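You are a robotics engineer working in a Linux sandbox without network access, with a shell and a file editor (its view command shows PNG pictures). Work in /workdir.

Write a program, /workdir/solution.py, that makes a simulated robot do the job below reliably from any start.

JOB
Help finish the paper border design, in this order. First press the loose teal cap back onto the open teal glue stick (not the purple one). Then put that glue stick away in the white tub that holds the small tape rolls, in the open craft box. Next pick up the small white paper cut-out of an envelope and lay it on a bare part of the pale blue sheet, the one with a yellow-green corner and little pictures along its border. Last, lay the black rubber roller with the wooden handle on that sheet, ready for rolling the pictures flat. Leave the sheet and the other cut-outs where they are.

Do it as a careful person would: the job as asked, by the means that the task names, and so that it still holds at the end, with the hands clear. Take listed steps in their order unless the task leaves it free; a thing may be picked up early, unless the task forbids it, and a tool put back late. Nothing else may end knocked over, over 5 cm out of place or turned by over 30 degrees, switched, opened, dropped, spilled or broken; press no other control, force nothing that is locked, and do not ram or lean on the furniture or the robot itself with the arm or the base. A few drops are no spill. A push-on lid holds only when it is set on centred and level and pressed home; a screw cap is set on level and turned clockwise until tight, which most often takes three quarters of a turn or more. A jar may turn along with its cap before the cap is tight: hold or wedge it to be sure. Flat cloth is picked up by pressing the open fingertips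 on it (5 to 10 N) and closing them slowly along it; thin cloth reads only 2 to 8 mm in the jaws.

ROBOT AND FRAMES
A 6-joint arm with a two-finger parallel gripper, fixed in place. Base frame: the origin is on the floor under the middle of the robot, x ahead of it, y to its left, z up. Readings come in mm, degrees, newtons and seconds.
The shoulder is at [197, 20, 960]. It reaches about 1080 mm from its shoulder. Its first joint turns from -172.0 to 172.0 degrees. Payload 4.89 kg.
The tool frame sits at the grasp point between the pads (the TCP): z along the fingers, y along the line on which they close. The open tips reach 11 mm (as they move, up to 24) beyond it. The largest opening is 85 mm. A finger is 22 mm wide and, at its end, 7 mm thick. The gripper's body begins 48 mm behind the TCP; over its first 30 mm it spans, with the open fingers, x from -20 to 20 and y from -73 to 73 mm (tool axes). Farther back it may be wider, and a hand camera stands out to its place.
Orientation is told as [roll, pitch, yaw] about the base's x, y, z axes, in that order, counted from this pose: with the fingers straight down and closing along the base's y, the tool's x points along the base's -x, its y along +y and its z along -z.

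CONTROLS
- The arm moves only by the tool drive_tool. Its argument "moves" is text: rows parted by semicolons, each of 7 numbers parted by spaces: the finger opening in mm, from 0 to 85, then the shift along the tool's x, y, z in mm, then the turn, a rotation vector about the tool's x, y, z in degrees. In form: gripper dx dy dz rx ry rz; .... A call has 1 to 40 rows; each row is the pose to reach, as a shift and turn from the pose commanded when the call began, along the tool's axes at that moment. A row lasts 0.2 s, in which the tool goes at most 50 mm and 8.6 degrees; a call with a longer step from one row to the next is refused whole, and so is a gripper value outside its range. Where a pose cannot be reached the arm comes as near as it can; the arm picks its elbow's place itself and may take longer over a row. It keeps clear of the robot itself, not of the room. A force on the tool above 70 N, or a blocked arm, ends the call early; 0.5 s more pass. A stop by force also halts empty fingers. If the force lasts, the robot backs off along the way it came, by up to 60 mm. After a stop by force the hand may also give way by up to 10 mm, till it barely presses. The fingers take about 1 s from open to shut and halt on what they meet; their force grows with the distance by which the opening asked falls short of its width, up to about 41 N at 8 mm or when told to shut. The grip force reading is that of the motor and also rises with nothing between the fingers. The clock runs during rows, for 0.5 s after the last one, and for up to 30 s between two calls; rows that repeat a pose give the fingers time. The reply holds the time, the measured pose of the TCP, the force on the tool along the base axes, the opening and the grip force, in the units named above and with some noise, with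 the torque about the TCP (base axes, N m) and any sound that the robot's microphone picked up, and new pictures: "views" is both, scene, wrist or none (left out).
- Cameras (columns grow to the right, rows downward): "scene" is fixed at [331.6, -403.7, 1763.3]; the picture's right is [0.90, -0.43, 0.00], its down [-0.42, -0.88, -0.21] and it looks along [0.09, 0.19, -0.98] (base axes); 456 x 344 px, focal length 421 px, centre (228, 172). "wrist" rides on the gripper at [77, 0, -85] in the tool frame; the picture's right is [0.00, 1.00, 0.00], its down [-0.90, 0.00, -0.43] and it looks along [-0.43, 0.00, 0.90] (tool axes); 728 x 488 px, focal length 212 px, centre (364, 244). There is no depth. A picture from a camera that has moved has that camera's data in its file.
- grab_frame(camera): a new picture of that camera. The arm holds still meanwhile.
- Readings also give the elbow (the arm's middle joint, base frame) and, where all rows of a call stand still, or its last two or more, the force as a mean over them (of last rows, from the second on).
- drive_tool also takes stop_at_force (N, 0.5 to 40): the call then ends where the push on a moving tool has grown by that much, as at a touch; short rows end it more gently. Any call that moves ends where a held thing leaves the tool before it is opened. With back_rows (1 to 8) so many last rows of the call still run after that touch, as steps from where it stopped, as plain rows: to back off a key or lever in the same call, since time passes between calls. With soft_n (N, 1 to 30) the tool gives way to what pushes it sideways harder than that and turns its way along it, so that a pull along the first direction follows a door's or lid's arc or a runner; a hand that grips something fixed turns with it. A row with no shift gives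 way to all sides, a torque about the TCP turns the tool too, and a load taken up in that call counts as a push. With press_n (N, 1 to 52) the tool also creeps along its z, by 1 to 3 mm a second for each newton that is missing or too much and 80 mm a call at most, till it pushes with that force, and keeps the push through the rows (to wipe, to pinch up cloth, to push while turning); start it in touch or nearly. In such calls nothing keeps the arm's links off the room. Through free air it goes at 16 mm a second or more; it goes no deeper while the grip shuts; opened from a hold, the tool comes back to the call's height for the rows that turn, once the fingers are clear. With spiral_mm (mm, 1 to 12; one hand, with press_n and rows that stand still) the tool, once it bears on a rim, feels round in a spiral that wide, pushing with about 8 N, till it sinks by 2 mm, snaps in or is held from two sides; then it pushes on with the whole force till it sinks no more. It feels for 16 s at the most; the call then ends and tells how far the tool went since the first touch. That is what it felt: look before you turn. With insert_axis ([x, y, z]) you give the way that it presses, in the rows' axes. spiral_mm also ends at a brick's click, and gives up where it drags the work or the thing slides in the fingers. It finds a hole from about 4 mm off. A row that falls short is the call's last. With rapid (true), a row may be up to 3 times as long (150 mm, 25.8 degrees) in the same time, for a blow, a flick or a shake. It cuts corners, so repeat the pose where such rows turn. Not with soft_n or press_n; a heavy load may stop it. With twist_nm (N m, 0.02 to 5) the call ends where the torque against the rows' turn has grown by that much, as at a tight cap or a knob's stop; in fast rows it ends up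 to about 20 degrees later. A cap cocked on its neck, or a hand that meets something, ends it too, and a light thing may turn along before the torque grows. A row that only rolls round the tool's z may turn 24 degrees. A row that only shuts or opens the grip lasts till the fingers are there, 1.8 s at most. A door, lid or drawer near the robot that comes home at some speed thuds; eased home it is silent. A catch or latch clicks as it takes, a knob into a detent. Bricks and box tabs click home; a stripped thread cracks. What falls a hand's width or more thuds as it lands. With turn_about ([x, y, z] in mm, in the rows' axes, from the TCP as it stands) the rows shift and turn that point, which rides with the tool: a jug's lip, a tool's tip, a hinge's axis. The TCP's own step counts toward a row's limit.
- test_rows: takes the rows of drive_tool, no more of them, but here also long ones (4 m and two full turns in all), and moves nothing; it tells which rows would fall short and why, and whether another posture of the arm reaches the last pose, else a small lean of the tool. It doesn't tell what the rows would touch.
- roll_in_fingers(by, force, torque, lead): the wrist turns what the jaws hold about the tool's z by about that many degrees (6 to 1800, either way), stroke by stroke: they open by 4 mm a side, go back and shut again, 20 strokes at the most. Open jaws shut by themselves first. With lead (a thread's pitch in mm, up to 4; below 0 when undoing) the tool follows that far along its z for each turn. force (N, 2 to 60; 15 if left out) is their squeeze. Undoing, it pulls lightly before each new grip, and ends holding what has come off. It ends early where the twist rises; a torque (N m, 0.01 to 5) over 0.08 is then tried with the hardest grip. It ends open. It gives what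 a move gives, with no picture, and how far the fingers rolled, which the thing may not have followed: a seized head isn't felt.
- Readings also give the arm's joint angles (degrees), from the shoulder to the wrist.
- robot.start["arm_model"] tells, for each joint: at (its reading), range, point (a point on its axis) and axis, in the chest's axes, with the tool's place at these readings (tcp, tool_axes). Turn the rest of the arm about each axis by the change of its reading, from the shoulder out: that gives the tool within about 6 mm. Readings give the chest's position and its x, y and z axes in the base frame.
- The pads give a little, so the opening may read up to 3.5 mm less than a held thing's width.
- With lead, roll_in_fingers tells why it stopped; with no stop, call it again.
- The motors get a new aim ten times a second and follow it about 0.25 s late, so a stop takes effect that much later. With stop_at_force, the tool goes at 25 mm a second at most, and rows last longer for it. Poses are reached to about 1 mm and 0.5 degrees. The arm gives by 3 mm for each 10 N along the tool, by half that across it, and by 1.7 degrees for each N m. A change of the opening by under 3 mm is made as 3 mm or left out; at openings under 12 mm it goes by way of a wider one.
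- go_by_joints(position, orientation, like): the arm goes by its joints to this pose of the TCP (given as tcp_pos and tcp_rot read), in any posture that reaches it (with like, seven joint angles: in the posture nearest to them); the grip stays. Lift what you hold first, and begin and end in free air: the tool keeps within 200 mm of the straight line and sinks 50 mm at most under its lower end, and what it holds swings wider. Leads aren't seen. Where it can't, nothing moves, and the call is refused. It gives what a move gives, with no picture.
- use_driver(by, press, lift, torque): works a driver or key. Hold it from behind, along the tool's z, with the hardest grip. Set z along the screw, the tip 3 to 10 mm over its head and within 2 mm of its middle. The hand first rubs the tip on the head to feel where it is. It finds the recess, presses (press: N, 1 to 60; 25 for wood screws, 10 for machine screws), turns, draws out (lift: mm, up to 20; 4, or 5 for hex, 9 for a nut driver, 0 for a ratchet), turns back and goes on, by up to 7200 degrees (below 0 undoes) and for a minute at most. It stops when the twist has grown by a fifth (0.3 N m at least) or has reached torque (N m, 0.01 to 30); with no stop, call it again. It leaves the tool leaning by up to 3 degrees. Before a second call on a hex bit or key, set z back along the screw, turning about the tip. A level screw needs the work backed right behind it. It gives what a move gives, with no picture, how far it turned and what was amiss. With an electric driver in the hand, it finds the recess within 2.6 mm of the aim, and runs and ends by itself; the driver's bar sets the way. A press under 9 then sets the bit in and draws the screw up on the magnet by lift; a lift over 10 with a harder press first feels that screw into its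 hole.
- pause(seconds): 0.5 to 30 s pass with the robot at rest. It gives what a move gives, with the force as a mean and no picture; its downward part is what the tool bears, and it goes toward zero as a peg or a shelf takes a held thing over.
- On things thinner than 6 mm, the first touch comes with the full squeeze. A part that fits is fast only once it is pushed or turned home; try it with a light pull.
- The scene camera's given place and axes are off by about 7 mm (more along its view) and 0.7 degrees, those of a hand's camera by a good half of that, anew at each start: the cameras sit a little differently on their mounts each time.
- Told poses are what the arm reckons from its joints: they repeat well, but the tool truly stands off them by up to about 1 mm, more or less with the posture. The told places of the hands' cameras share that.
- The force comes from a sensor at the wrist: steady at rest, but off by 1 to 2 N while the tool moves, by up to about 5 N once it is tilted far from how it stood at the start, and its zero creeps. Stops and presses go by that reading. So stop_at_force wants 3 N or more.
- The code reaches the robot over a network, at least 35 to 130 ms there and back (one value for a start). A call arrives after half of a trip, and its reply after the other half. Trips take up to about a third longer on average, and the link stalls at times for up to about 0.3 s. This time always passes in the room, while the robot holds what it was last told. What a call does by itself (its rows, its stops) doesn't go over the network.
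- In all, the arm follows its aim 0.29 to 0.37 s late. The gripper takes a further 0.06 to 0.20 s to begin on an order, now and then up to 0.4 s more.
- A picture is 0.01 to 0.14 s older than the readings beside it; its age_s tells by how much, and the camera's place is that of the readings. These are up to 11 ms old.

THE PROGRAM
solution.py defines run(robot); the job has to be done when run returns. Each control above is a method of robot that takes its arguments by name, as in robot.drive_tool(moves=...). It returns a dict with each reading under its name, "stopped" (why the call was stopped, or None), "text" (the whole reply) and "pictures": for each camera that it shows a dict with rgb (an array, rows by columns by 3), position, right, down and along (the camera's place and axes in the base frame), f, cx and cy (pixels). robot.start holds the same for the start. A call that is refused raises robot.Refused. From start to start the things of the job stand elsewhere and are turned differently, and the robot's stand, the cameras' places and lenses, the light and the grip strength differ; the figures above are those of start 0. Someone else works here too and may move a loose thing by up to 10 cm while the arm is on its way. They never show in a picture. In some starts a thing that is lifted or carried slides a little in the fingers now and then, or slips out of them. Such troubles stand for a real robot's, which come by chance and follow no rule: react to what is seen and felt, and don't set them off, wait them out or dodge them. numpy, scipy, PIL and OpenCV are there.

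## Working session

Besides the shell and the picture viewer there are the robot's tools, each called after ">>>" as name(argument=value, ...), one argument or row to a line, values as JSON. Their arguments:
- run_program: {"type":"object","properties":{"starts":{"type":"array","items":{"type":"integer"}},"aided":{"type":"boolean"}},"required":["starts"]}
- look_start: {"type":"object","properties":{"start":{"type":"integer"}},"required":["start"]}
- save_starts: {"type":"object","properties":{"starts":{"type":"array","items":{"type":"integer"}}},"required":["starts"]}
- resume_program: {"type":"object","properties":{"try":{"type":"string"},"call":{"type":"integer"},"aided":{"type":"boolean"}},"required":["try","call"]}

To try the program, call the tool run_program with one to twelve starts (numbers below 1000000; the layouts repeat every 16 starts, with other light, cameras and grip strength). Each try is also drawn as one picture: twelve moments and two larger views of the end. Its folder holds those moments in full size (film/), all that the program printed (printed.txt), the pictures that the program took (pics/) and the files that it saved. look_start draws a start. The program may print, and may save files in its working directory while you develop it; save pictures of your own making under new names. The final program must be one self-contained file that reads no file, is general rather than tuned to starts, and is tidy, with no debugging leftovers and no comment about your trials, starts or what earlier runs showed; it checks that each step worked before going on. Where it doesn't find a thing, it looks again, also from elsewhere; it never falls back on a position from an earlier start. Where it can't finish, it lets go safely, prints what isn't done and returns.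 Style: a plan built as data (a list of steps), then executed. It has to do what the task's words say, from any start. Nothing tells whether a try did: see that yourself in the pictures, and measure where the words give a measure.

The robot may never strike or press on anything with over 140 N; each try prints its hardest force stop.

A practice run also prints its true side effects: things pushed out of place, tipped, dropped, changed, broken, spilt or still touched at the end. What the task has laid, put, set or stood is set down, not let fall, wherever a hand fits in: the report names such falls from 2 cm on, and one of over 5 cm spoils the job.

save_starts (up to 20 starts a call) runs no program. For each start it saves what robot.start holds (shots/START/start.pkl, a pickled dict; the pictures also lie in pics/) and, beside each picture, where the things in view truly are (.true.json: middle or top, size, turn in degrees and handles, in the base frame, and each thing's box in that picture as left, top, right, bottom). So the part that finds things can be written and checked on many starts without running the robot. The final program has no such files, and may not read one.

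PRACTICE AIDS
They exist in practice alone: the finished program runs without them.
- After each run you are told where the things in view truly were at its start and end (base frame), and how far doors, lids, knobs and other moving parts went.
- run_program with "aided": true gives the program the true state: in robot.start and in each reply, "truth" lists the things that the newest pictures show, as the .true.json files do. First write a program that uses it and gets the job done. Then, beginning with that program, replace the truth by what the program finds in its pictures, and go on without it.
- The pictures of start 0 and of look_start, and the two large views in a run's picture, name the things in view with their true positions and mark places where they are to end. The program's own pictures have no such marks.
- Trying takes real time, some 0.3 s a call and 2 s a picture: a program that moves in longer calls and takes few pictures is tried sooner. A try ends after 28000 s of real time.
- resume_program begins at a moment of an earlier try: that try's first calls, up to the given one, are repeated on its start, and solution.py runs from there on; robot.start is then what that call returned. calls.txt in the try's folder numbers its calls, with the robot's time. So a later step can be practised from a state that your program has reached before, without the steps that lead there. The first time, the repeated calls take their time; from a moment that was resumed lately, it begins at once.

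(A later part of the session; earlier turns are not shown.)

View /workdir/v/a.png

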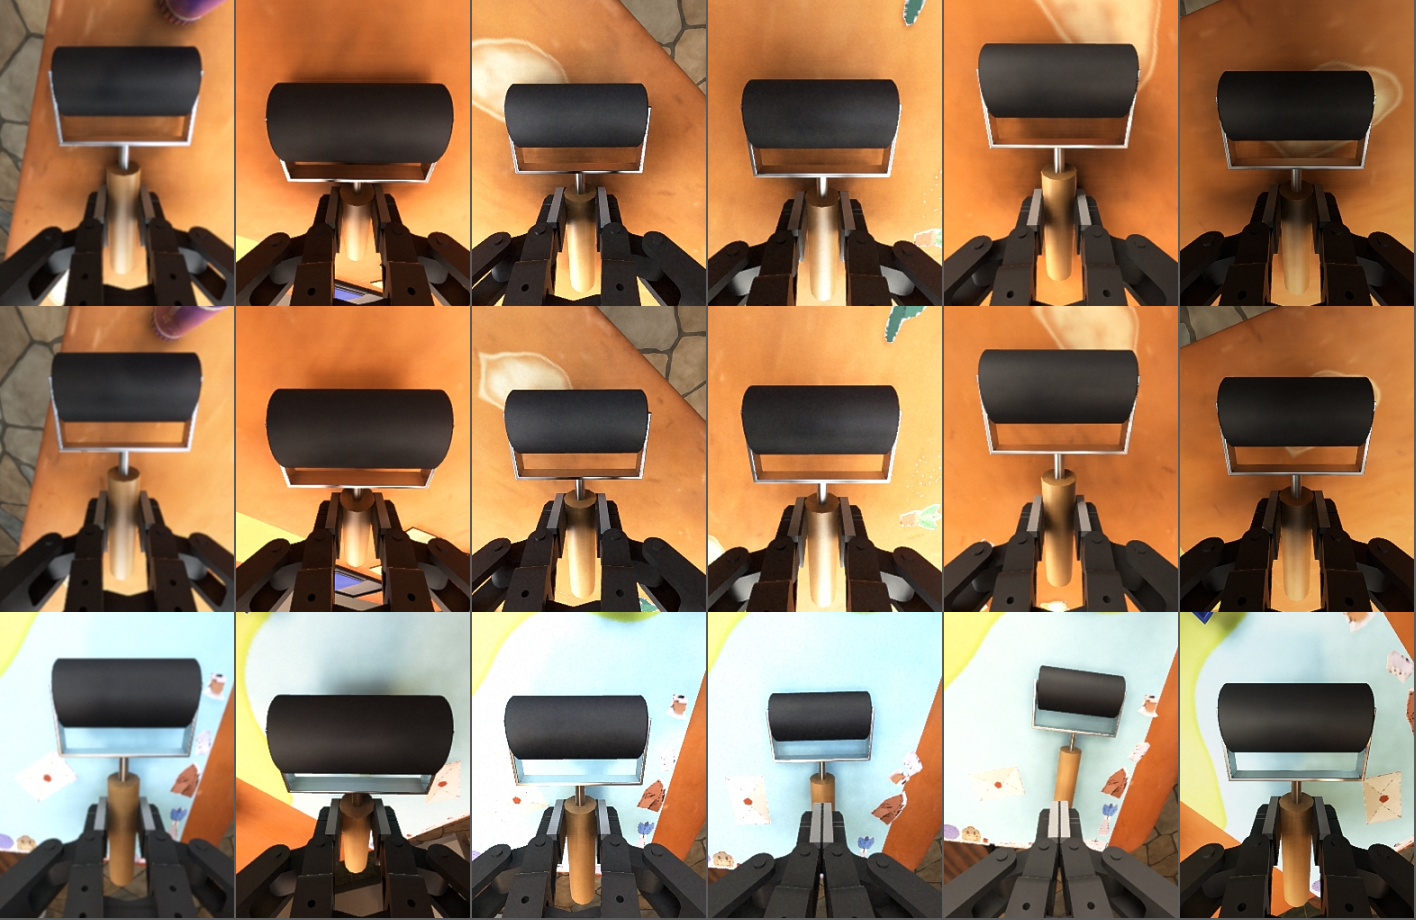

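```bash
cd /workdir; ls; wc -l src/*.py; cat src/a_base.py
```

```text
build.py
dev.py
dev_once.py
dump.py
exp1.py
exp10.py
exp11.py
exp2.py
exp3.py
exp4.py
exp5.py
exp6.py
exp7.py
exp8.py
exp9.py
lg.py
lib0.py
m.py
mont.py
pics
rp.py
runs
shots
sl.py
solution.py
src
src_016
start0
t1.py
t_cal.py
t_cal2.py
t_dbg.py
t_map.py
t_plan.py
t_rol.py
t_see.py
t_see2.py
t_tub.py
v
vis.py
  369 src/a_base.py
  431 src/b_see.py
  165 src/c_arm.py
  123 src/d_plan.py
  620 src/e_job.py
   17 src/z_dev.py
 1725 total
"""Cap the teal glue stick, put it in the tape tub, lay the envelope and the roller on the sheet.

Lengths are in mm and angles in degrees, in the robot's base frame.  All places come from the
wrist camera; the constants describe only the robot and the sizes of the things.
"""
import itertools
from collections import namedtuple
from functools import cached_property

import cv2
import numpy as np
from scipy import ndimage
from scipy.optimize import least_squares, minimize
from scipy.sparse import coo_matrix
from scipy.sparse.csgraph import dijkstra
from scipy.spatial.transform import Rotation

# The robot.
FIRST_AXIS = np.array([60.0, 0.0])
WRIST_OFFSET, WRIST_LINK, HAND_LENGTH = 133.3, 99.7, 242.0
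STRETCH = 803.0           # longest usable distance from the shoulder to the first wrist joint
WRIST_RANGE = 165.0
CAMERA = np.array([77.0, 0.0, -85.0])
CAMERA_AXES = Rotation.from_euler('zy', [90.0, -25.5], degrees=True).as_matrix()    # right, down, along
TIP = 24.0                # reach of the fingertips beyond the TCP with the jaws nearly shut
WIDE = 85.0
# Balls (x, y, z, radius) in the tool frame that cover the hand and its camera.
HAND = np.array([[0, 50, -60, 25], [0, -50, -60, 25], [0, 0, -100, 42], [*CAMERA, 36]], float)
UP = np.array([0.0, 0.0, 1.0])

# The things.
ROD_RADIUS = 12.7         # of the glue stick and of its cap
CAP_HEIGHT, STICK_HEIGHT, CAPPED_HEIGHT = 28.0, 80.0, 96.0
TUB_LENGTH, TUB_WIDTH, TUB_RIM, TUB_FLOOR = 123.0, 73.0, 50.0, 7.0
ROLL_RADIUS, ROLL_TOP = 21.0, 22.0
ENVELOPE_LENGTH, ENVELOPE_WIDTH = 52.0, 34.0
DRUM_RADIUS, DRUM_LENGTH, FRAME_WIDTH = 16.0, 65.0, 70.0
CROSSBAR, HANDLE_START, HANDLE_END = 29.0, 47.0, 143.0    # distances from the drum's axle
HANDLE_RADIUS = 10.5


class Trouble(Exception):
    """An action did not give the result that it should have."""


# ---------------------------------------------------------------- geometry

def heading(angle):
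    """Horizontal unit vector at that angle from the x axis."""
    return np.array([np.cos(np.radians(angle)), np.sin(np.radians(angle)), 0.0])


def angle_of(vector):
    return float(np.degrees(np.arctan2(vector[1], vector[0])))


def wrap(angle, period=360.0):
    return (angle + period / 2) % period - period / 2


def at_height(point, z):
    return np.array([point[0], point[1], z], float)


def apart(a, b):
    """Horizontal distance between two points."""
    return float(np.hypot(a[0] - b[0], a[1] - b[1]))


def tool_axes(angles):
    """The tool's axes, as columns, for [roll, pitch, yaw]."""
    return Rotation.from_euler('xyz', angles, degrees=True).as_matrix() * [-1.0, 1.0, -1.0]


def swing(point):
    """Angle of the first joint when the upright tool stands at that point."""
    offset = np.asarray(point[:2]) - FIRST_AXIS
    return angle_of(offset) - np.degrees(np.arcsin(WRIST_OFFSET / max(np.linalg.norm(offset), 200.0)))


def outward(point):
    """Heading from the robot to the point."""
    return angle_of(np.asarray(point[:2]) - FIRST_AXIS)


def circle(centre, radius, axis=UP, count=32):
    """Points of a circle about an axis."""
    first = np.cross(axis, UP if abs(axis[2]) < 0.9 else [1.0, 0.0, 0.0])
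    first /= np.linalg.norm(first)
    turn = np.linspace(0, 2 * np.pi, count, endpoint=False)[:, None]
    return centre + radius * (np.cos(turn) * first + np.sin(turn) * np.cross(axis, first))


def cylinder(start, axis, length, radius):
    """Points of both rims of a cylinder."""
    rim = circle(start, radius, axis)
    return np.vstack([rim, rim + length * axis])


def disc(radius):
    size = 2 * int(round(radius)) + 1
    return cv2.getStructuringElement(cv2.MORPH_ELLIPSE, (size, size))


def blur(image, sigma):
    return cv2.GaussianBlur(image.astype(np.float32), (0, 0), sigma)


def ramp(value, low, high):
    return np.clip((value - low) / (high - low), 0.0, 1.0).astype(np.float32)


def peaks(score, spacing, least, count):
    """Cells of the highest local maxima, best first."""
    score = score.astype(np.float32)
    found = []
    while len(found) < count and score.max() > least:
        row, col = np.unravel_index(score.argmax(), score.shape)
        found.append((row, col))
        cv2.circle(score, (int(col), int(row)), int(spacing), float(least), -1)
    return found


class Grid:
    """A horizontal raster; rows run along x and columns along y."""

    def __init__(self, low, high, step):
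        self.low, self.step = np.array(low[:2], float), float(step)
        self.shape = tuple(np.ceil((np.array(high[:2]) - self.low) / step).astype(int) + 1)

    @classmethod
    def around(cls, point, half, step):
        return cls(np.array(point[:2]) - half, np.array(point[:2]) + half, step)

    @classmethod
    def under(cls, views, step):
        nadirs = np.array([view.position for view in views])
        return cls(nadirs.min(0) - 300, nadirs.max(0) + 300, step)

    def points(self, z):
        cells = np.moveaxis(np.indices(self.shape), 0, -1)
        return np.dstack([self.place(cells), np.full(self.shape, z)])

    def place(self, cell):
        return self.low + self.step * np.asarray(cell, float)

    def cell(self, point):
        return (np.asarray(point, float)[..., :2] - self.low) / self.step

    def read(self, layer, points):
        """Values of a layer at points; outside the raster, those of its border."""
        cells = np.moveaxis(np.atleast_2d(self.cell(points)), -1, 0)
        return ndimage.map_coordinates(layer.astype(np.float32), cells, order=1, mode='nearest')


# ---------------------------------------------------------------- pictures

class View:
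    """A wrist picture.  `mount` is the shared correction (shift, turn) of the camera's pose on the hand."""

    def __init__(self, reply, mount):
        picture = reply['pictures']['wrist']
        self.rgb = np.asarray(picture['rgb'], np.uint8)
        self.focal = float(picture['f'])
        self.centre = np.array([picture['cx'], picture['cy']], float) - 0.5
        self.tcp, self.tool = np.array(reply['tcp_pos'], float), tool_axes(reply['tcp_rot'])
        self.mount = mount

    @property
    def position(self):
        return self.tcp + self.tool @ (CAMERA + self.mount[:3])

    @property
    def axes(self):
        return self.tool @ CAMERA_AXES @ Rotation.from_rotvec(self.mount[3:], degrees=True).as_matrix()

    def project(self, points):
        local = (np.asarray(points, float) - self.position) @ self.axes
        return self.centre + self.focal * local[..., :2] / np.maximum(local[..., 2:], 1e-3)

    def locate(self, pixels, z):
        """The points at height z that those pixels show."""
        flat = (np.asarray(pixels, float) - self.centre) / self.focal
        rays = np.concatenate([flat, np.ones(flat.shape[:-1] + (1,))], -1) @ self.axes.T
        return self.position + rays * (z - self.position[2]) / np.minimum(rays[..., 2:], -1e-3)

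    @cached_property
    def finger_row(self):
        """The first row of the picture that the fingers can reach."""
        return self.project(self.tcp + self.tool @ [16.0, 0.0, TIP])[1]

    def shows(self, points, slant=60.0):
        """Whether points are in the picture, clear of the fingers and not seen too slantwise."""
        pixels, ray = self.project(points), np.asarray(points, float) - self.position
        steep = np.hypot(ray[..., 0], ray[..., 1]) < -ray[..., 2] * np.tan(np.radians(slant))
        return (steep & (pixels[..., 0] > 1) & (pixels[..., 0] < self.rgb.shape[1] - 2)
                & (pixels[..., 1] > 1) & (pixels[..., 1] < self.finger_row))

    def sample(self, layer, points):
        """Values of a layer of this picture at an array (rows, columns, 3) of points."""
        return pick(layer, self.project(points))

    @cached_property
    def channels(self):
        return np.moveaxis(blur(self.rgb, 0.6) + 4.0, -1, 0).copy()

    @cached_property
    def unred(self):
        """High on black and teal, low on wood and white."""
        return 1.0 - self.channels[0] / 255.0

    @cached_property
    def blue(self):
        """High on white, low on wood and on the floor."""
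        return self.channels[2] / 255.0

    @cached_property
    def light(self):
        return np.log(self.channels[1])

    @cached_property
    def warmth(self):
        """Red minus blue: near 1 for the table top, much less for the floor."""
        excess = self.channels[0] - self.channels[2]
        return excess / max(float(np.percentile(excess[:int(self.finger_row)], 92)), 100.0)

    @cached_property
    def pallor(self):
        """Blue over green: about 0.5 for wood, about 1 for white and grey, more for blue and purple."""
        _, green, blue = self.channels
        return blue / green

    @cached_property
    def coolness(self):
        """Green against red: negative for wood, zero for white and black, positive for teal."""
        red, green, _ = self.channels
        return (green - red) / (green + red)

    @cached_property
    def tint(self):
        """Sets the whole glue stick, white neck included, off against wood and against purple."""
        return np.minimum(self.coolness, 0.08)

    @cached_property
    def teal(self):
        vivid = np.maximum(ramp(self.coolness, 0.1, 0.2), ramp(self.coolness, 0.0, 0.12) * ramp(self.unred, 0.45, 0.6))
        return vivid * ramp(self.pallor, 0.5, 0.65) * ramp(self.pallor, 1.12, 1.04)

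    @cached_property
    def white(self):
        return ramp(self.pallor, 0.65, 0.8) * ramp(self.coolness, 0.1, 0.05) * (1.0 - self.dark)

    @cached_property
    def navy(self):
        return ramp(self.pallor, 1.1, 1.3) * ramp(self.coolness, -0.03, 0.05)

    @cached_property
    def lime(self):
        return ramp(self.pallor, 0.8, 0.7) * ramp(self.coolness, -0.07, -0.03) * ramp(self.unred, 0.6, 0.45)

    @cached_property
    def dark(self):
        red = self.channels[0]
        return ramp(red / np.percentile(red[:int(self.finger_row)], 75), 0.7, 0.5)

    @cached_property
    def black(self):
        return self.dark * ramp(np.abs(self.coolness + 0.06), 0.26, 0.18) * ramp(self.pallor, 1.35, 1.2)

    @cached_property
    def deep(self):
        """Dark or strongly coloured: neither wood nor paper."""
        return np.maximum.reduce([self.dark, self.teal, ramp(self.pallor, 1.1, 1.25)])


def pick(layer, pixels):
    pixels = np.asarray(pixels, np.float32)
    return cv2.remap(layer, pixels[..., 0], pixels[..., 1], cv2.INTER_LINEAR, borderMode=cv2.BORDER_REPLICATE)


def overlay(views, layer, points, slant=60.0):
    """One layer of each view at those points, stacked; NaN where a view does not show them."""
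    return np.array([np.where(view.shows(points, slant), view.sample(getattr(view, layer), points), np.nan)
                     for view in views], np.float32)


def ranked(stack, share, missing):
    """For each cell, the value at that share (0 lowest, 1 highest) among the views that show it."""
    count = np.isfinite(stack).sum(0)
    index = np.round(share * np.maximum(count - 1, 0)).astype(int)
    value = np.take_along_axis(np.sort(stack, 0), index[None], 0)[0]
    return np.where(count > 0, value, missing).astype(np.float32)


# ---------------------------------------------------------------- camera calibration

def texture(view, points, sigma):
    """Contrast-normalised detail of a view on a plane, and where it is valid."""
    plan = view.sample(view.blue, points)
    detail = blur(plan, sigma / 5) - blur(plan, sigma)
    return detail / (np.sqrt(blur(detail ** 2, 2 * sigma)) + 0.024), view.shows(points, 55.0)


def find_table_height(views):
    """The height of the plane on which the pictures agree best."""
    nadirs = np.array([view.position for view in views])
    grid = Grid(nadirs.min(0) - 150, nadirs.max(0) + 250, 5.0)

    def agreement(z):
        plans = [texture(view, grid.points(z), 4.0) for view in views]
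        pairs = [(a[seen_a & seen_b], b[seen_a & seen_b])
                 for (a, seen_a), (b, seen_b) in itertools.combinations(plans, 2)]
        a, b = (np.concatenate(side) for side in zip(*pairs))
        return a @ b / np.sqrt((a @ a) * (b @ b) + 1e3)

    lowest = min(view.tcp[2] for view in views)
    rough = max(np.arange(lowest - 480, lowest - 150, 8.0), key=agreement)
    return max(rough + np.arange(-6.0, 7.0, 2.0), key=agreement)


def match_patches(views, z, step=1.25, half=18, search=8):
    """Pixels (i, j, in view i, in view j) that show the same marks on the plane at height z."""
    nadirs = np.array([view.position for view in views])
    grid = Grid(nadirs.min(0) - 200, nadirs.max(0) + 250, step)
    points, plans = grid.points(z), []
    for view in views:
        detail, seen = texture(view, points, 6.0)
        room = cv2.erode(seen.astype(np.uint8), np.ones((2 * (half + search) + 1,) * 2), borderValue=0)
        plans.append((detail, room, cv2.cornerMinEigenVal(detail, 11)))
    matches = []
    for i, j in itertools.combinations(range(len(views)), 2):
        (first, room_i, corners_i), (second, room_j, corners_j) = plans[i], plans[j]
        pairs = []
        for row, col in peaks(np.minimum(corners_i, corners_j) * (room_i & room_j), half, 0.002, 25):
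            patch, area = (image[row - r:row + r + 1, col - r:col + r + 1]
                           for image, r in ((first, half), (second, half + search)))
            score = cv2.matchTemplate(area, patch, cv2.TM_CCOEFF_NORMED)
            r, c = np.unravel_index(score.argmax(), score.shape)
            if score[r, c] > 0.8 and 0 < min(r, c) and max(r, c) < 2 * search:
                shift = [r + vertex(*score[r - 1:r + 2, c]) - search, c + vertex(*score[r, c - 1:c + 2]) - search]
                pairs.append([at_height(grid.place(np.add((row, col), d)), z) for d in (0.0, shift)])
        if pairs:
            pairs = np.array(pairs)
            matches.append((i, j, views[i].project(pairs[:, 0]), views[j].project(pairs[:, 1])))
    return matches


def vertex(before, middle, after):
    """Offset of the top of the parabola through three values."""
    return 0.5 * (before - after) / np.minimum(before - 2 * middle + after, -1e-9)


def calibrate(views, mount, z, z_known):
    """Fit the mount, in place, so that marks on the table coincide in all views; give the table's height."""
    spread = np.array([4.0, 4.0, 4.0, 0.6, 0.6, 0.6, 0.02 if z_known else 50.0])
    prior = np.append(np.zeros(6), z)
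    for scale in (1.5, 0.4):
        matches = match_patches(views, z)

        def errors(values):
            mount[:] = values[:6]
            gaps = [(views[i].locate(a, values[6]) - views[j].locate(b, values[6]))[:, :2].ravel()
                    for i, j, a, b in matches]
            gaps = np.concatenate(gaps + [np.zeros(1)]) / scale
            return np.concatenate([np.sign(gaps) * np.sqrt(np.log1p(gaps ** 2)), (values - prior) / spread])

        best = least_squares(errors, np.append(mount, z), x_scale=[1, 1, 1, 0.2, 0.2, 0.2, 1]).x
        mount[:], z = best[:6], best[6]
    return z
```

```bash
cd /workdir; cat src/b_see.py
```

```text
DEBUG=False
# ---------------------------------------------------------------- fitting shapes to pictures

def outline(view, body, count=72):
    """Evenly spaced pixels on the outline of a convex body, and the outward normals there."""
    pixels = view.project(body)
    corners = pixels[cv2.convexHull(pixels.astype(np.float32), returnPoints=False)[:, 0]]
    sides = np.roll(corners, -1, 0) - corners
    lengths = np.linalg.norm(sides, axis=1) + 1e-9
    ends = np.cumsum(lengths)
    along = (np.arange(count) + 0.5) / count * ends[-1]
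    side = np.searchsorted(ends, along)
    directions = sides[side] / lengths[side, None]
    return corners[side] + directions * (along - ends[side] + lengths[side])[:, None], directions[:, ::-1] * [1, -1]


def steps_across(views, layer, body, reach, ends_only=False):
    """By how much a layer is higher just inside a body's outline than just outside it, point by point."""
    steps = [np.zeros(0 if views else 1)]
    for view in views:
        pixels, normals = outline(view, body)
        if ends_only:
            pixels, normals = (part[np.abs(normals[:, 1]) > 0.7] for part in (pixels, normals))
        inside, outside = pick(getattr(view, layer), [pixels - reach * normals, pixels + reach * normals])
        steps.append(inside - outside)
    return np.concatenate(steps)


def contrast(views, layer, body, reach, ends_only=False):
    return float(steps_across(views, layer, body, reach, ends_only).mean())


def climb(score, start, steps, reaches=(3.0, 1.2)):
    """The parameters near `start` with the highest score(parameters, reach), from coarse to fine."""
    best, steps = np.array(start, float), np.array(steps, float)
    for reach in reaches:
        simplex = np.vstack([best, best + np.diag(steps * reach / reaches[0])])
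        best = minimize(lambda values: -score(values, reach), best, method='Nelder-Mead',
                        options={'initial_simplex': simplex, 'xatol': 0.03, 'fatol': 1e-4, 'maxfev': 300}).x
    return best


def showing(views, points, most=4):
    """The nearest of the views that show all those points."""
    middle = np.mean(np.atleast_2d(points), 0)
    views = [view for view in views if view.shows(points).all()]
    return sorted(views, key=lambda view: np.linalg.norm(view.position - middle))[:most]


def share_within(view, layer, body):
    """The mean of a layer over a body's silhouette."""
    pixels = outline(view, body)[0]
    middle = pixels.mean(0)
    return float(pick(getattr(view, layer), middle + np.multiply.outer([0.3, 0.6, 0.8], pixels - middle)).mean())


def rectangle(centre, angle, length, width, count=1):
    """Points along the border of a horizontal rectangle, `count` to a side."""
    corners = np.array([[1, 1], [-1, 1], [-1, -1], [1, -1], [1, 1]]) * [length / 2, width / 2]
    border = np.vstack([np.linspace(a, b, count, endpoint=False) for a, b in zip(corners, corners[1:])])
    return centre + border @ [heading(angle), heading(angle + 90)]


def mean_layer(views, layer, points):
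    stack = overlay(views, layer, points)
    return np.nansum(stack, 0) / np.maximum(np.isfinite(stack).sum(0), 1)


# ---------------------------------------------------------------- the things

class Rod(namedtuple('Rod', 'centre axis length')):
    """The cap or the glue stick."""

    @property
    def standing(self):
        return abs(self.axis[2]) > 0.7

    def body(self):
        return cylinder(self.centre - self.axis * self.length / 2, self.axis, self.length, ROD_RADIUS)


Flat = namedtuple('Flat', 'centre angle')
Tub = namedtuple('Tub', 'centre angle rolls')


class Roller(namedtuple('Roller', 'drum angle')):
    """`drum` is the middle of the drum; `angle` is the heading from there to the handle."""

    def spine(self, distance):
        sag = (DRUM_RADIUS - HANDLE_RADIUS) / HANDLE_END
        return self.drum + np.multiply.outer(distance, heading(self.angle) - sag * UP)

    def drum_body(self):
        axle = heading(self.angle + 90)
        return cylinder(self.drum - axle * DRUM_LENGTH / 2, axle, DRUM_LENGTH, DRUM_RADIUS)

    def handle_body(self):
        start, end = self.spine(HANDLE_START), self.spine(HANDLE_END)
        return cylinder(start, (end - start) / np.linalg.norm(end - start), HANDLE_END - HANDLE_START, HANDLE_RADIUS)

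    def footprint(self):
        return np.vstack([rectangle(self.spine((CROSSBAR - DRUM_RADIUS) / 2), self.angle,
                                    CROSSBAR + DRUM_RADIUS, FRAME_WIDTH, 4),
                          rectangle(self.spine((CROSSBAR + HANDLE_END) / 2), self.angle,
                                    HANDLE_END - CROSSBAR, 2 * HANDLE_RADIUS, 6)])


def find_rods(views, grid, z, length, least):
    """Caps, open sticks or capped sticks, by their length, on the plane at z; the best fit first."""
    found = []
    for standing in (True, False):
        level = z + (length / 2 if standing else ROD_RADIUS)

        def rod(values):
            return Rod(at_height(values, level), UP if standing else heading(values[2]), length)

        likely = blur(mean_layer(views, 'teal', grid.points(level)), 7.0 / grid.step)
        for cell in peaks(likely, 30.0 / grid.step, 0.06, 6):
            place = grid.place(cell)
            near = showing(views, at_height(place, level))

            def score(values, reach):
                return np.tanh(steps_across(near, 'tint', rod(values).body(), reach) / 0.15).mean()

            if standing:
                starts = Grid.around(place, 12.0, 6.0).points(0.0).reshape(-1, 3)[:, :2]
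            else:
                starts = [[*(place + shift * length * heading(angle)[:2]), angle]
                          for angle in range(0, 180, 15) for shift in (-0.15, 0.0, 0.15)]
            start = max(starts, key=lambda values: score(values, 4.0))
            best = rod(climb(score, start, [4.0, 4.0, 8.0][:len(start)], (4.0, 1.5)))
            if near:
                found.append((likeness(near, best) * (1.0 if standing else 0.9), best))
    if DEBUG: print([(round(float(f),2),r.centre[:2].round().tolist(),int(r.standing)) for f,r in sorted(found,key=lambda e:-e[0])[:4]])
    return [rod for fit, rod in sorted(found, key=lambda entry: -entry[0]) if fit > least]


def likeness(views, rod):
    """From 0 to 1: the rod's outline is there, it is teal, and its top is white only if it is the open stick."""
    body = rod.body()
    teal = [share_within(view, 'teal', body) for view in views]
    fit = ramp(steps_across(views, 'tint', body, 1.5), 0.02, 0.07).mean()
    fit *= ramp(max(teal), *((0.3, 0.7) if rod.length == CAP_HEIGHT else (0.03, 0.15)))
    if rod.standing:
        top = circle(rod.centre + rod.length / 2 * UP, 5.0)
        if rod.length == STICK_HEIGHT:
            fit *= np.median([view.sample(view.white, top[None]).mean() for view in views]) ** 2
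        else:
            fit *= max(view.sample(view.teal, top[None]).mean() for view in views)
    return float(fit)


def centre_of_neck(view, guess):
    """The middle of the rings that the open stick's top shows from above; None if there are none."""
    turn = np.radians(np.arange(0, 360, 6))
    spokes = np.stack([np.cos(turn), np.sin(turn), 0 * turn], -1) * np.arange(6.0, 14.5, 0.5)[:, None, None]

    def profile(place):
        return view.sample(view.blue, at_height(place, guess[2]) + spokes)

    def symmetry(place, _reach=None):
        return float((np.diff(profile(place).mean(1)) ** 2).sum())

    start = max(Grid.around(guess, 8.0, 1.0).points(0.0).reshape(-1, 3)[:, :2], key=symmetry)
    place = climb(lambda values, reach: 100 * symmetry(values), start, [0.5, 0.5], (1.0,))
    slopes = np.diff(profile(place), axis=0)
    round_enough = symmetry(place) > 0.55 * (slopes ** 2).mean(1).sum()
    white = np.median(view.sample(view.pallor, at_height(place, guess[2]) + 0.5 * spokes))
    return at_height(place, guess[2]) if round_enough and 0.75 < white < 1.15 else None


def find_rings(views, grid, z, layer, sign, least, count):
    """Middles of tape rolls: rings on which sign * layer is higher than inside and outside them."""
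    plan = blur(sign * mean_layer(views, layer, grid.points(z + ROLL_TOP)), 1.0 / grid.step)
    spokes = []
    for angle in range(0, 360, 15):
        inner, ring, outer = (ndimage.shift(plan, -radius / grid.step * heading(angle)[:2], order=1, mode='nearest')
                              for radius in (ROLL_RADIUS - 12, ROLL_RADIUS - 3, ROLL_RADIUS + 4))
        spokes.append(ring - np.maximum(inner, outer))
    score = blur(np.sort(spokes, 0)[4:14].mean(0), 1.0 / grid.step)
    return [at_height(grid.place(cell), z + ROLL_TOP) for cell in peaks(score, 36.0 / grid.step, least, count)]


def find_tub(views, near, z):
    """The tub round the tape rolls that lie near that point, or None."""
    rings = find_rings(views, Grid.around(near, 100.0, 1.0), z, 'light', -1.0, 0.03, 5)
    if not rings:
        return None
    grid = Grid.around(rings[0], 130.0, 1.0)
    plan = blur(mean_layer(views, 'light', grid.points(z + TUB_RIM)), 0.7)

    def rims(centres, angle):
        outer, rim, inner = (rectangle(np.zeros(3), angle, TUB_LENGTH - less, TUB_WIDTH - less, 14)
                             for less in (-4.0, 3.0, 10.0))
        outer, rim, inner = (grid.read(plan, centres[:, None] + border) for border in (outer, rim, inner))
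        return (np.tanh((rim - inner) / 0.15) + np.tanh((rim - outer) / 0.15)).mean(1)

    play = np.array([TUB_LENGTH, TUB_WIDTH]) / 2 - ROLL_RADIUS + 1.0
    offsets = Grid(-play, play, 1.5).points(0.0).reshape(-1, 3)[:, :2]
    starts = []
    for angle in np.arange(0.0, 180.0, 2.0):
        centres = rings[0] + offsets @ [heading(angle), heading(angle + 90)]
        starts.append([*centres[rims(centres, angle).argmax(), :2], angle])

    def score(values, _reach=None):
        return rims(at_height(values, 0.0)[None], values[2])[0]

    values = climb(score, max(starts, key=score), [1.0, 1.0, 1.0], (1.0,))
    centre, angle = at_height(values, z + TUB_FLOOR), values[2]
    axes = np.array([heading(angle), heading(angle + 90)])
    rolls = [ring for ring in rings if (np.abs(axes @ (ring - centre)) < play + 3.0).all()]
    if DEBUG: print('   rim',score(values))
    return Tub(centre, angle, rolls) if score(values) > 0.35 else None


def free_spot(tub):
    """The place on the tub's floor that is farthest from its walls and from the rolls."""
    axes = np.array([heading(tub.angle), heading(tub.angle + 90)])
    half = np.array([TUB_LENGTH, TUB_WIDTH]) / 2 - 3.0
    local = Grid(-half, half, 0.5).points(0.0).reshape(-1, 3)[:, :2]
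    places = tub.centre + local @ axes
    room = (half - np.abs(local)).min(1)
    for roll in tub.rolls:
        room = np.minimum(room, np.linalg.norm((places - roll)[:, :2], axis=1) - ROLL_RADIUS)
    return places[room.argmax()]


def find_envelope(views, grid, z, on_table=True):
    """A white rectangle of the envelope's size with a red seal in its middle, or None."""
    points = grid.points(z + 0.5)
    redness = -ranked(overlay(views, 'coolness', points), 0.25, -1.0)
    band = disc(14.0 / grid.step)
    cv2.circle(band, (len(band) // 2,) * 2, int(round(7.0 / grid.step)), 0, -1)
    seal = blur(redness, 1.5 / grid.step) - cv2.dilate(blur(np.abs(redness), 1.5 / grid.step), band)
    best, best_fit = None, 0.0
    for cell in peaks(seal, 12.0 / grid.step, 0.02, 8):
        dot = at_height(grid.place(cell), z + 0.5)
        near = showing(views, dot, 3)

        def border(values, less=0.0):
            return rectangle(at_height(values, dot[2]), values[2], ENVELOPE_LENGTH - less, ENVELOPE_WIDTH - less, 8)

        def score(values, reach):
            return contrast(near, 'blue', border(values), reach)

        values = max(([*dot[:2], angle] for angle in range(0, 180, 6)), key=lambda start: score(start, 2.0))
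        if on_table:
            values = climb(score, values, [1.5, 1.5, 4.0], (2.0, 1.2))
        paper = np.abs(grid.read(redness, border(values, 10.0))).max() < 0.16
        inside, outside = (mean_layer(near or views, 'blue', border(values, less)[None]) for less in (7.0, -7.0))
        edge = np.percentile(inside - outside, 25) - 0.05 if on_table else 1.0
        if DEBUG and paper: print('    env',dot.round(),round(float(seal[cell]),2),round(float(edge),2),round(apart(values,dot),1))
        if near and paper and apart(values, dot) < 4.0 and seal[cell] * edge > best_fit:
            best, best_fit = Flat(at_height(values, z), values[2]), seal[cell] * edge
    return best


def find_roller(views, grid, z, allowed=True):
    """A black drum with a wire frame and a wooden handle on one side, or None."""
    level = z + DRUM_RADIUS
    black = ranked(overlay(views, 'black', grid.points(level)), 0.3, 0.0)
    likely = blur(black, 10.0 / grid.step) - 0.8 * blur(black, 35.0 / grid.step)
    best, best_fit = None, 0.03
    for cell in peaks(likely * allowed, 35.0 / grid.step, 0.15, 8):
        place = at_height(grid.place(cell), level)
        near = showing(views, place, 3)

        def roller(values):
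            return Roller(at_height(values, level), values[2])

        def frame(values):
            """How much the shiny crossbar stands out, lighter or darker than its surroundings."""
            across = np.outer(np.linspace(-30.0, 30.0, 15), heading(values[2] + 90))
            lines = roller(values).spine(CROSSBAR + np.array([-5.0, 0.0, 5.0]))[:, None] + across
            marks = []
            for view in near:
                before, wire, after = np.moveaxis([view.sample(layer, lines) for layer in (view.blue, view.unred)], 1, 0)
                marks.append(np.percentile(wire - np.maximum(before, after), 30, axis=1).max())
            return float(np.mean(marks))

        def drum(values, reach):
            return contrast(near, 'unred', roller(values).drum_body(), reach)

        def whole(values, reach):
            handle = roller(values).handle_body()
            seen = showing(near, handle)
            on_table = 2 * contrast(seen, 'coolness', handle, reach) + 0.5 * contrast(seen, 'blue', handle, reach)
            return drum(values, reach) + max(frame(values) + on_table, -contrast(seen, 'pallor', handle, reach))

        if not near:
            continue
        start = max(([*place[:2], angle] for angle in range(0, 180, 10)), key=lambda values: drum(values, 4.0))
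        start = climb(drum, start, [5.0, 5.0, 8.0], (5.0, 2.0))
        starts = [start + [*heading(start[2])[:2] * shift, turn] for turn in (0, 180) for shift in (-8, -4, 0, 4, 8)]
        values = climb(whole, max(starts, key=lambda values: whole(values, 2.5)), [2.0, 2.0, 4.0], (2.5, 1.5))
        core = rectangle(at_height(values, level), values[2], 12.0, 44.0, 5)
        handle = roller(values).handle_body()
        mark = max(frame(values), -contrast(showing(near, handle), 'pallor', handle, 2.5) - 0.1)
        fit = mark * max(drum(values, 2.5), 0.0) * mean_layer(near, 'dark', core[None]).mean() * 4
        if DEBUG: print('    rol',values.round(),round(frame(values),2),round(drum(values,2.5),2),round(float(fit),3))
        if fit > best_fit:
            best, best_fit = roller(values), fit
    return best


def find_edge(view, point, normal):
    """A point and the outward heading of the table's edge near a guess of them; None if it is not seen."""
    along, across = np.arange(-70.0, 71.0, 4.0), np.arange(-16.0, 16.1, 0.5)
    points = point + along[:, None, None] * heading(normal + 90) + across[:, None] * heading(normal)
    red, _, blue = (view.sample(channel, points) for channel in view.channels)
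    drop = -np.gradient(blur(red - blue, 1.0), axis=1)
    clean = view.shows(points).all(1) & (drop.max(1) > 0.5 * np.median(drop.max(1)))
    along, offset = along[clean], across[drop.argmax(1)][clean]
    if len(along) < 12:
        return None
    line = least_squares(lambda v: v[0] + v[1] * along - offset, [np.median(offset), 0.0], loss='cauchy', f_scale=0.7)
    if np.median(np.abs(line.fun)) > 1.0:
        return None
    return Flat(point + line.x[0] * heading(normal), normal - np.degrees(np.arctan(line.x[1])))


def settle_rod(views, rod, ends_only=False):
    """The standing rod near a guess whose outline fits the pictures best."""
    def moved(values):
        return rod._replace(centre=at_height(values, rod.centre[2]))

    return moved(climb(lambda values, reach: contrast(views, 'unred', moved(values).body(), reach, ends_only),
                       rod.centre[:2], [2.0, 2.0], (3.0, 1.2)))


def end_offsets(view, body):
    """By how many pixels the two ends of a held thing lie lower in the picture than those of `body`."""
    pixels, normals = outline(view, body, 160)
    shifts = np.arange(-16.0, 16.1, 0.25)
    offsets = []
    for end in (normals[:, 1] < -0.75, normals[:, 1] > 0.75):
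        places = pixels[end] + shifts[:, None, None] * [0.0, 1.0]
        inside, outside = (np.array([pick(channel, places + side * normals[end]) for channel in view.channels])
                           for side in (-1.2, 1.2))
        was_teal = (pick(view.coolness, places - 3.0 * normals[end]) > -0.02).mean(1)
        offsets.append(shifts[(np.linalg.norm(outside - inside, axis=0).mean(1) * was_teal).argmax()])
    return np.array(offsets)


# ---------------------------------------------------------------- the table

def largest_part(mask):
    labels, count = ndimage.label(mask)
    return labels == 1 + np.argmax(ndimage.sum_labels(mask, labels, np.arange(1, max(count, 1) + 1)))


class Table(namedtuple('Table', 'edge depth sides')):
    """`edge` is a point of the edge that faces the robot, with its outward heading."""

    def beyond(self, points):
        """How far points lie outside that edge."""
        return (np.asarray(points) - self.edge.centre)[..., :2] @ heading(self.edge.angle)[:2]

    def holds(self, points, margin):
        across = (points - self.edge.centre) @ heading(self.edge.angle + 90)
        return ((self.beyond(points) < -margin) & (self.beyond(points) > margin - self.depth)
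                & (across > self.sides[0] + margin) & (across < self.sides[1] - margin))


def find_table(views, z):
    grid = Grid.under(views, 2.0)
    warm = ranked(overlay(views, 'warmth', grid.points(z)), 0.4, 0.0) > 0.62
    surface = largest_part(cv2.morphologyEx(np.uint8(warm), cv2.MORPH_OPEN, disc(7)) > 0)
    places = grid.points(z)[surface & (cv2.erode(np.uint8(surface), disc(1), borderValue=0) == 0)]
    if len(places) < 200:
        raise Trouble('the table is not in view')

    def straight(angle):
        level = places @ heading(angle)
        faces_robot = FIRST_AXIS @ heading(angle)[:2] > level.max() + 100.0
        return faces_robot * np.exp((level - level.max()) / 5.0).sum()

    angle = max(np.arange(0.0, 360.0, 0.25), key=straight)
    level, across = places @ heading(angle), places @ heading(angle + 90)
    return Table(Flat(at_height(level.max() * heading(angle), z), angle), np.ptp(level), (across.min(), across.max()))


class Chart:
    """What a set of views shows on the table: what lies on it and what stands tall on it."""

    def __init__(self, views, table, z):
        self.views, self.z, self.grid = views, z, Grid.under(views, 2.0)
        points = self.grid.points(z)
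        self.top, inner = table.holds(points, -6.0), table.holds(points, 8.0)
        # Glare and overexposure only make wood paler, so the least pale view of a spot is the truest.
        self.pallor = ranked(overlay(views, 'pallor', points), 0.0, 2.0)
        unseen = self.pallor > 1.9
        wood = self.pallor < np.percentile(self.pallor[inner & ~unseen], 25) + 0.21
        wood &= ranked(overlay(views, 'black', points), 0.5, 1.0) < 0.5
        wood &= ranked(overlay(views, 'coolness', points), 0.0, 0.0) < -0.05
        scraps = cv2.morphologyEx(np.minimum(self.pallor, 1.0), cv2.MORPH_TOPHAT, disc(20)) > 0.1
        self.clutter = inner & (cv2.morphologyEx(np.uint8(scraps | ~wood), cv2.MORPH_OPEN, np.ones((2, 2))) > 0)
        foot, head = (ranked(overlay(views, 'deep', self.grid.points(z + up), 70.0), 0.2, 0.0) > 0.5 for up in (15, 60))
        self.tall = inner & (cv2.morphologyEx(np.uint8(foot & head), cv2.MORPH_OPEN, disc(2)) > 0)
        self.tall = cv2.dilate(np.uint8(self.tall), disc(3)) > 0

    def distance(self, mask):
        """Distance of each cell from a mask; negative inside it."""
        outside, inside = (cv2.distanceTransform(np.uint8(part), cv2.DIST_L2, 5) for part in (~mask, mask))
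        return np.clip((outside - inside) * self.grid.step, -500.0, 500.0)

    def covered(self, points, margin):
        """The cells within a margin of the convex hull of some points."""
        hull = cv2.convexHull(np.int32(np.round(self.grid.cell(points)[:, ::-1])))
        mask = cv2.fillConvexPoly(np.zeros(self.grid.shape, np.uint8), hull, 1)
        return cv2.dilate(mask, disc(margin / self.grid.step)) > 0

    def bare_sheet(self):
        """The cells of the bare part of the pale sheet that has a yellow-green corner, or None."""
        points = self.grid.points(self.z)
        detail = []
        for view in self.views:
            plan = view.sample(np.log(view.channels).transpose(1, 2, 0).copy(), points)
            edges = np.abs(blur(plan, 0.8) - blur(plan, 2.5)).max(-1)
            detail.append(np.where(view.shows(points), edges, np.nan))
        plain = ranked(np.array(detail), 0.5, 1.0) < 0.025
        pale = plain & (self.pallor > 0.82) & (self.pallor < 1.25) & self.top
        lime = ranked(overlay(self.views, 'lime', points), 0.5, 0.0) > 0.5
        labels, count = ndimage.label(cv2.morphologyEx(np.uint8(pale), cv2.MORPH_OPEN, disc(9)))
        best, best_fit = None, 0.0
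        for part in (labels == label for label in range(1, count + 1)):
            distance = self.distance(part)
            corner = min((lime & (distance < 20.0)).sum(), 150)
            if distance.min() < -45.0 and corner > 30 and -distance.min() * corner > best_fit:
                best, best_fit = part, -distance.min() * corner
        return best
```

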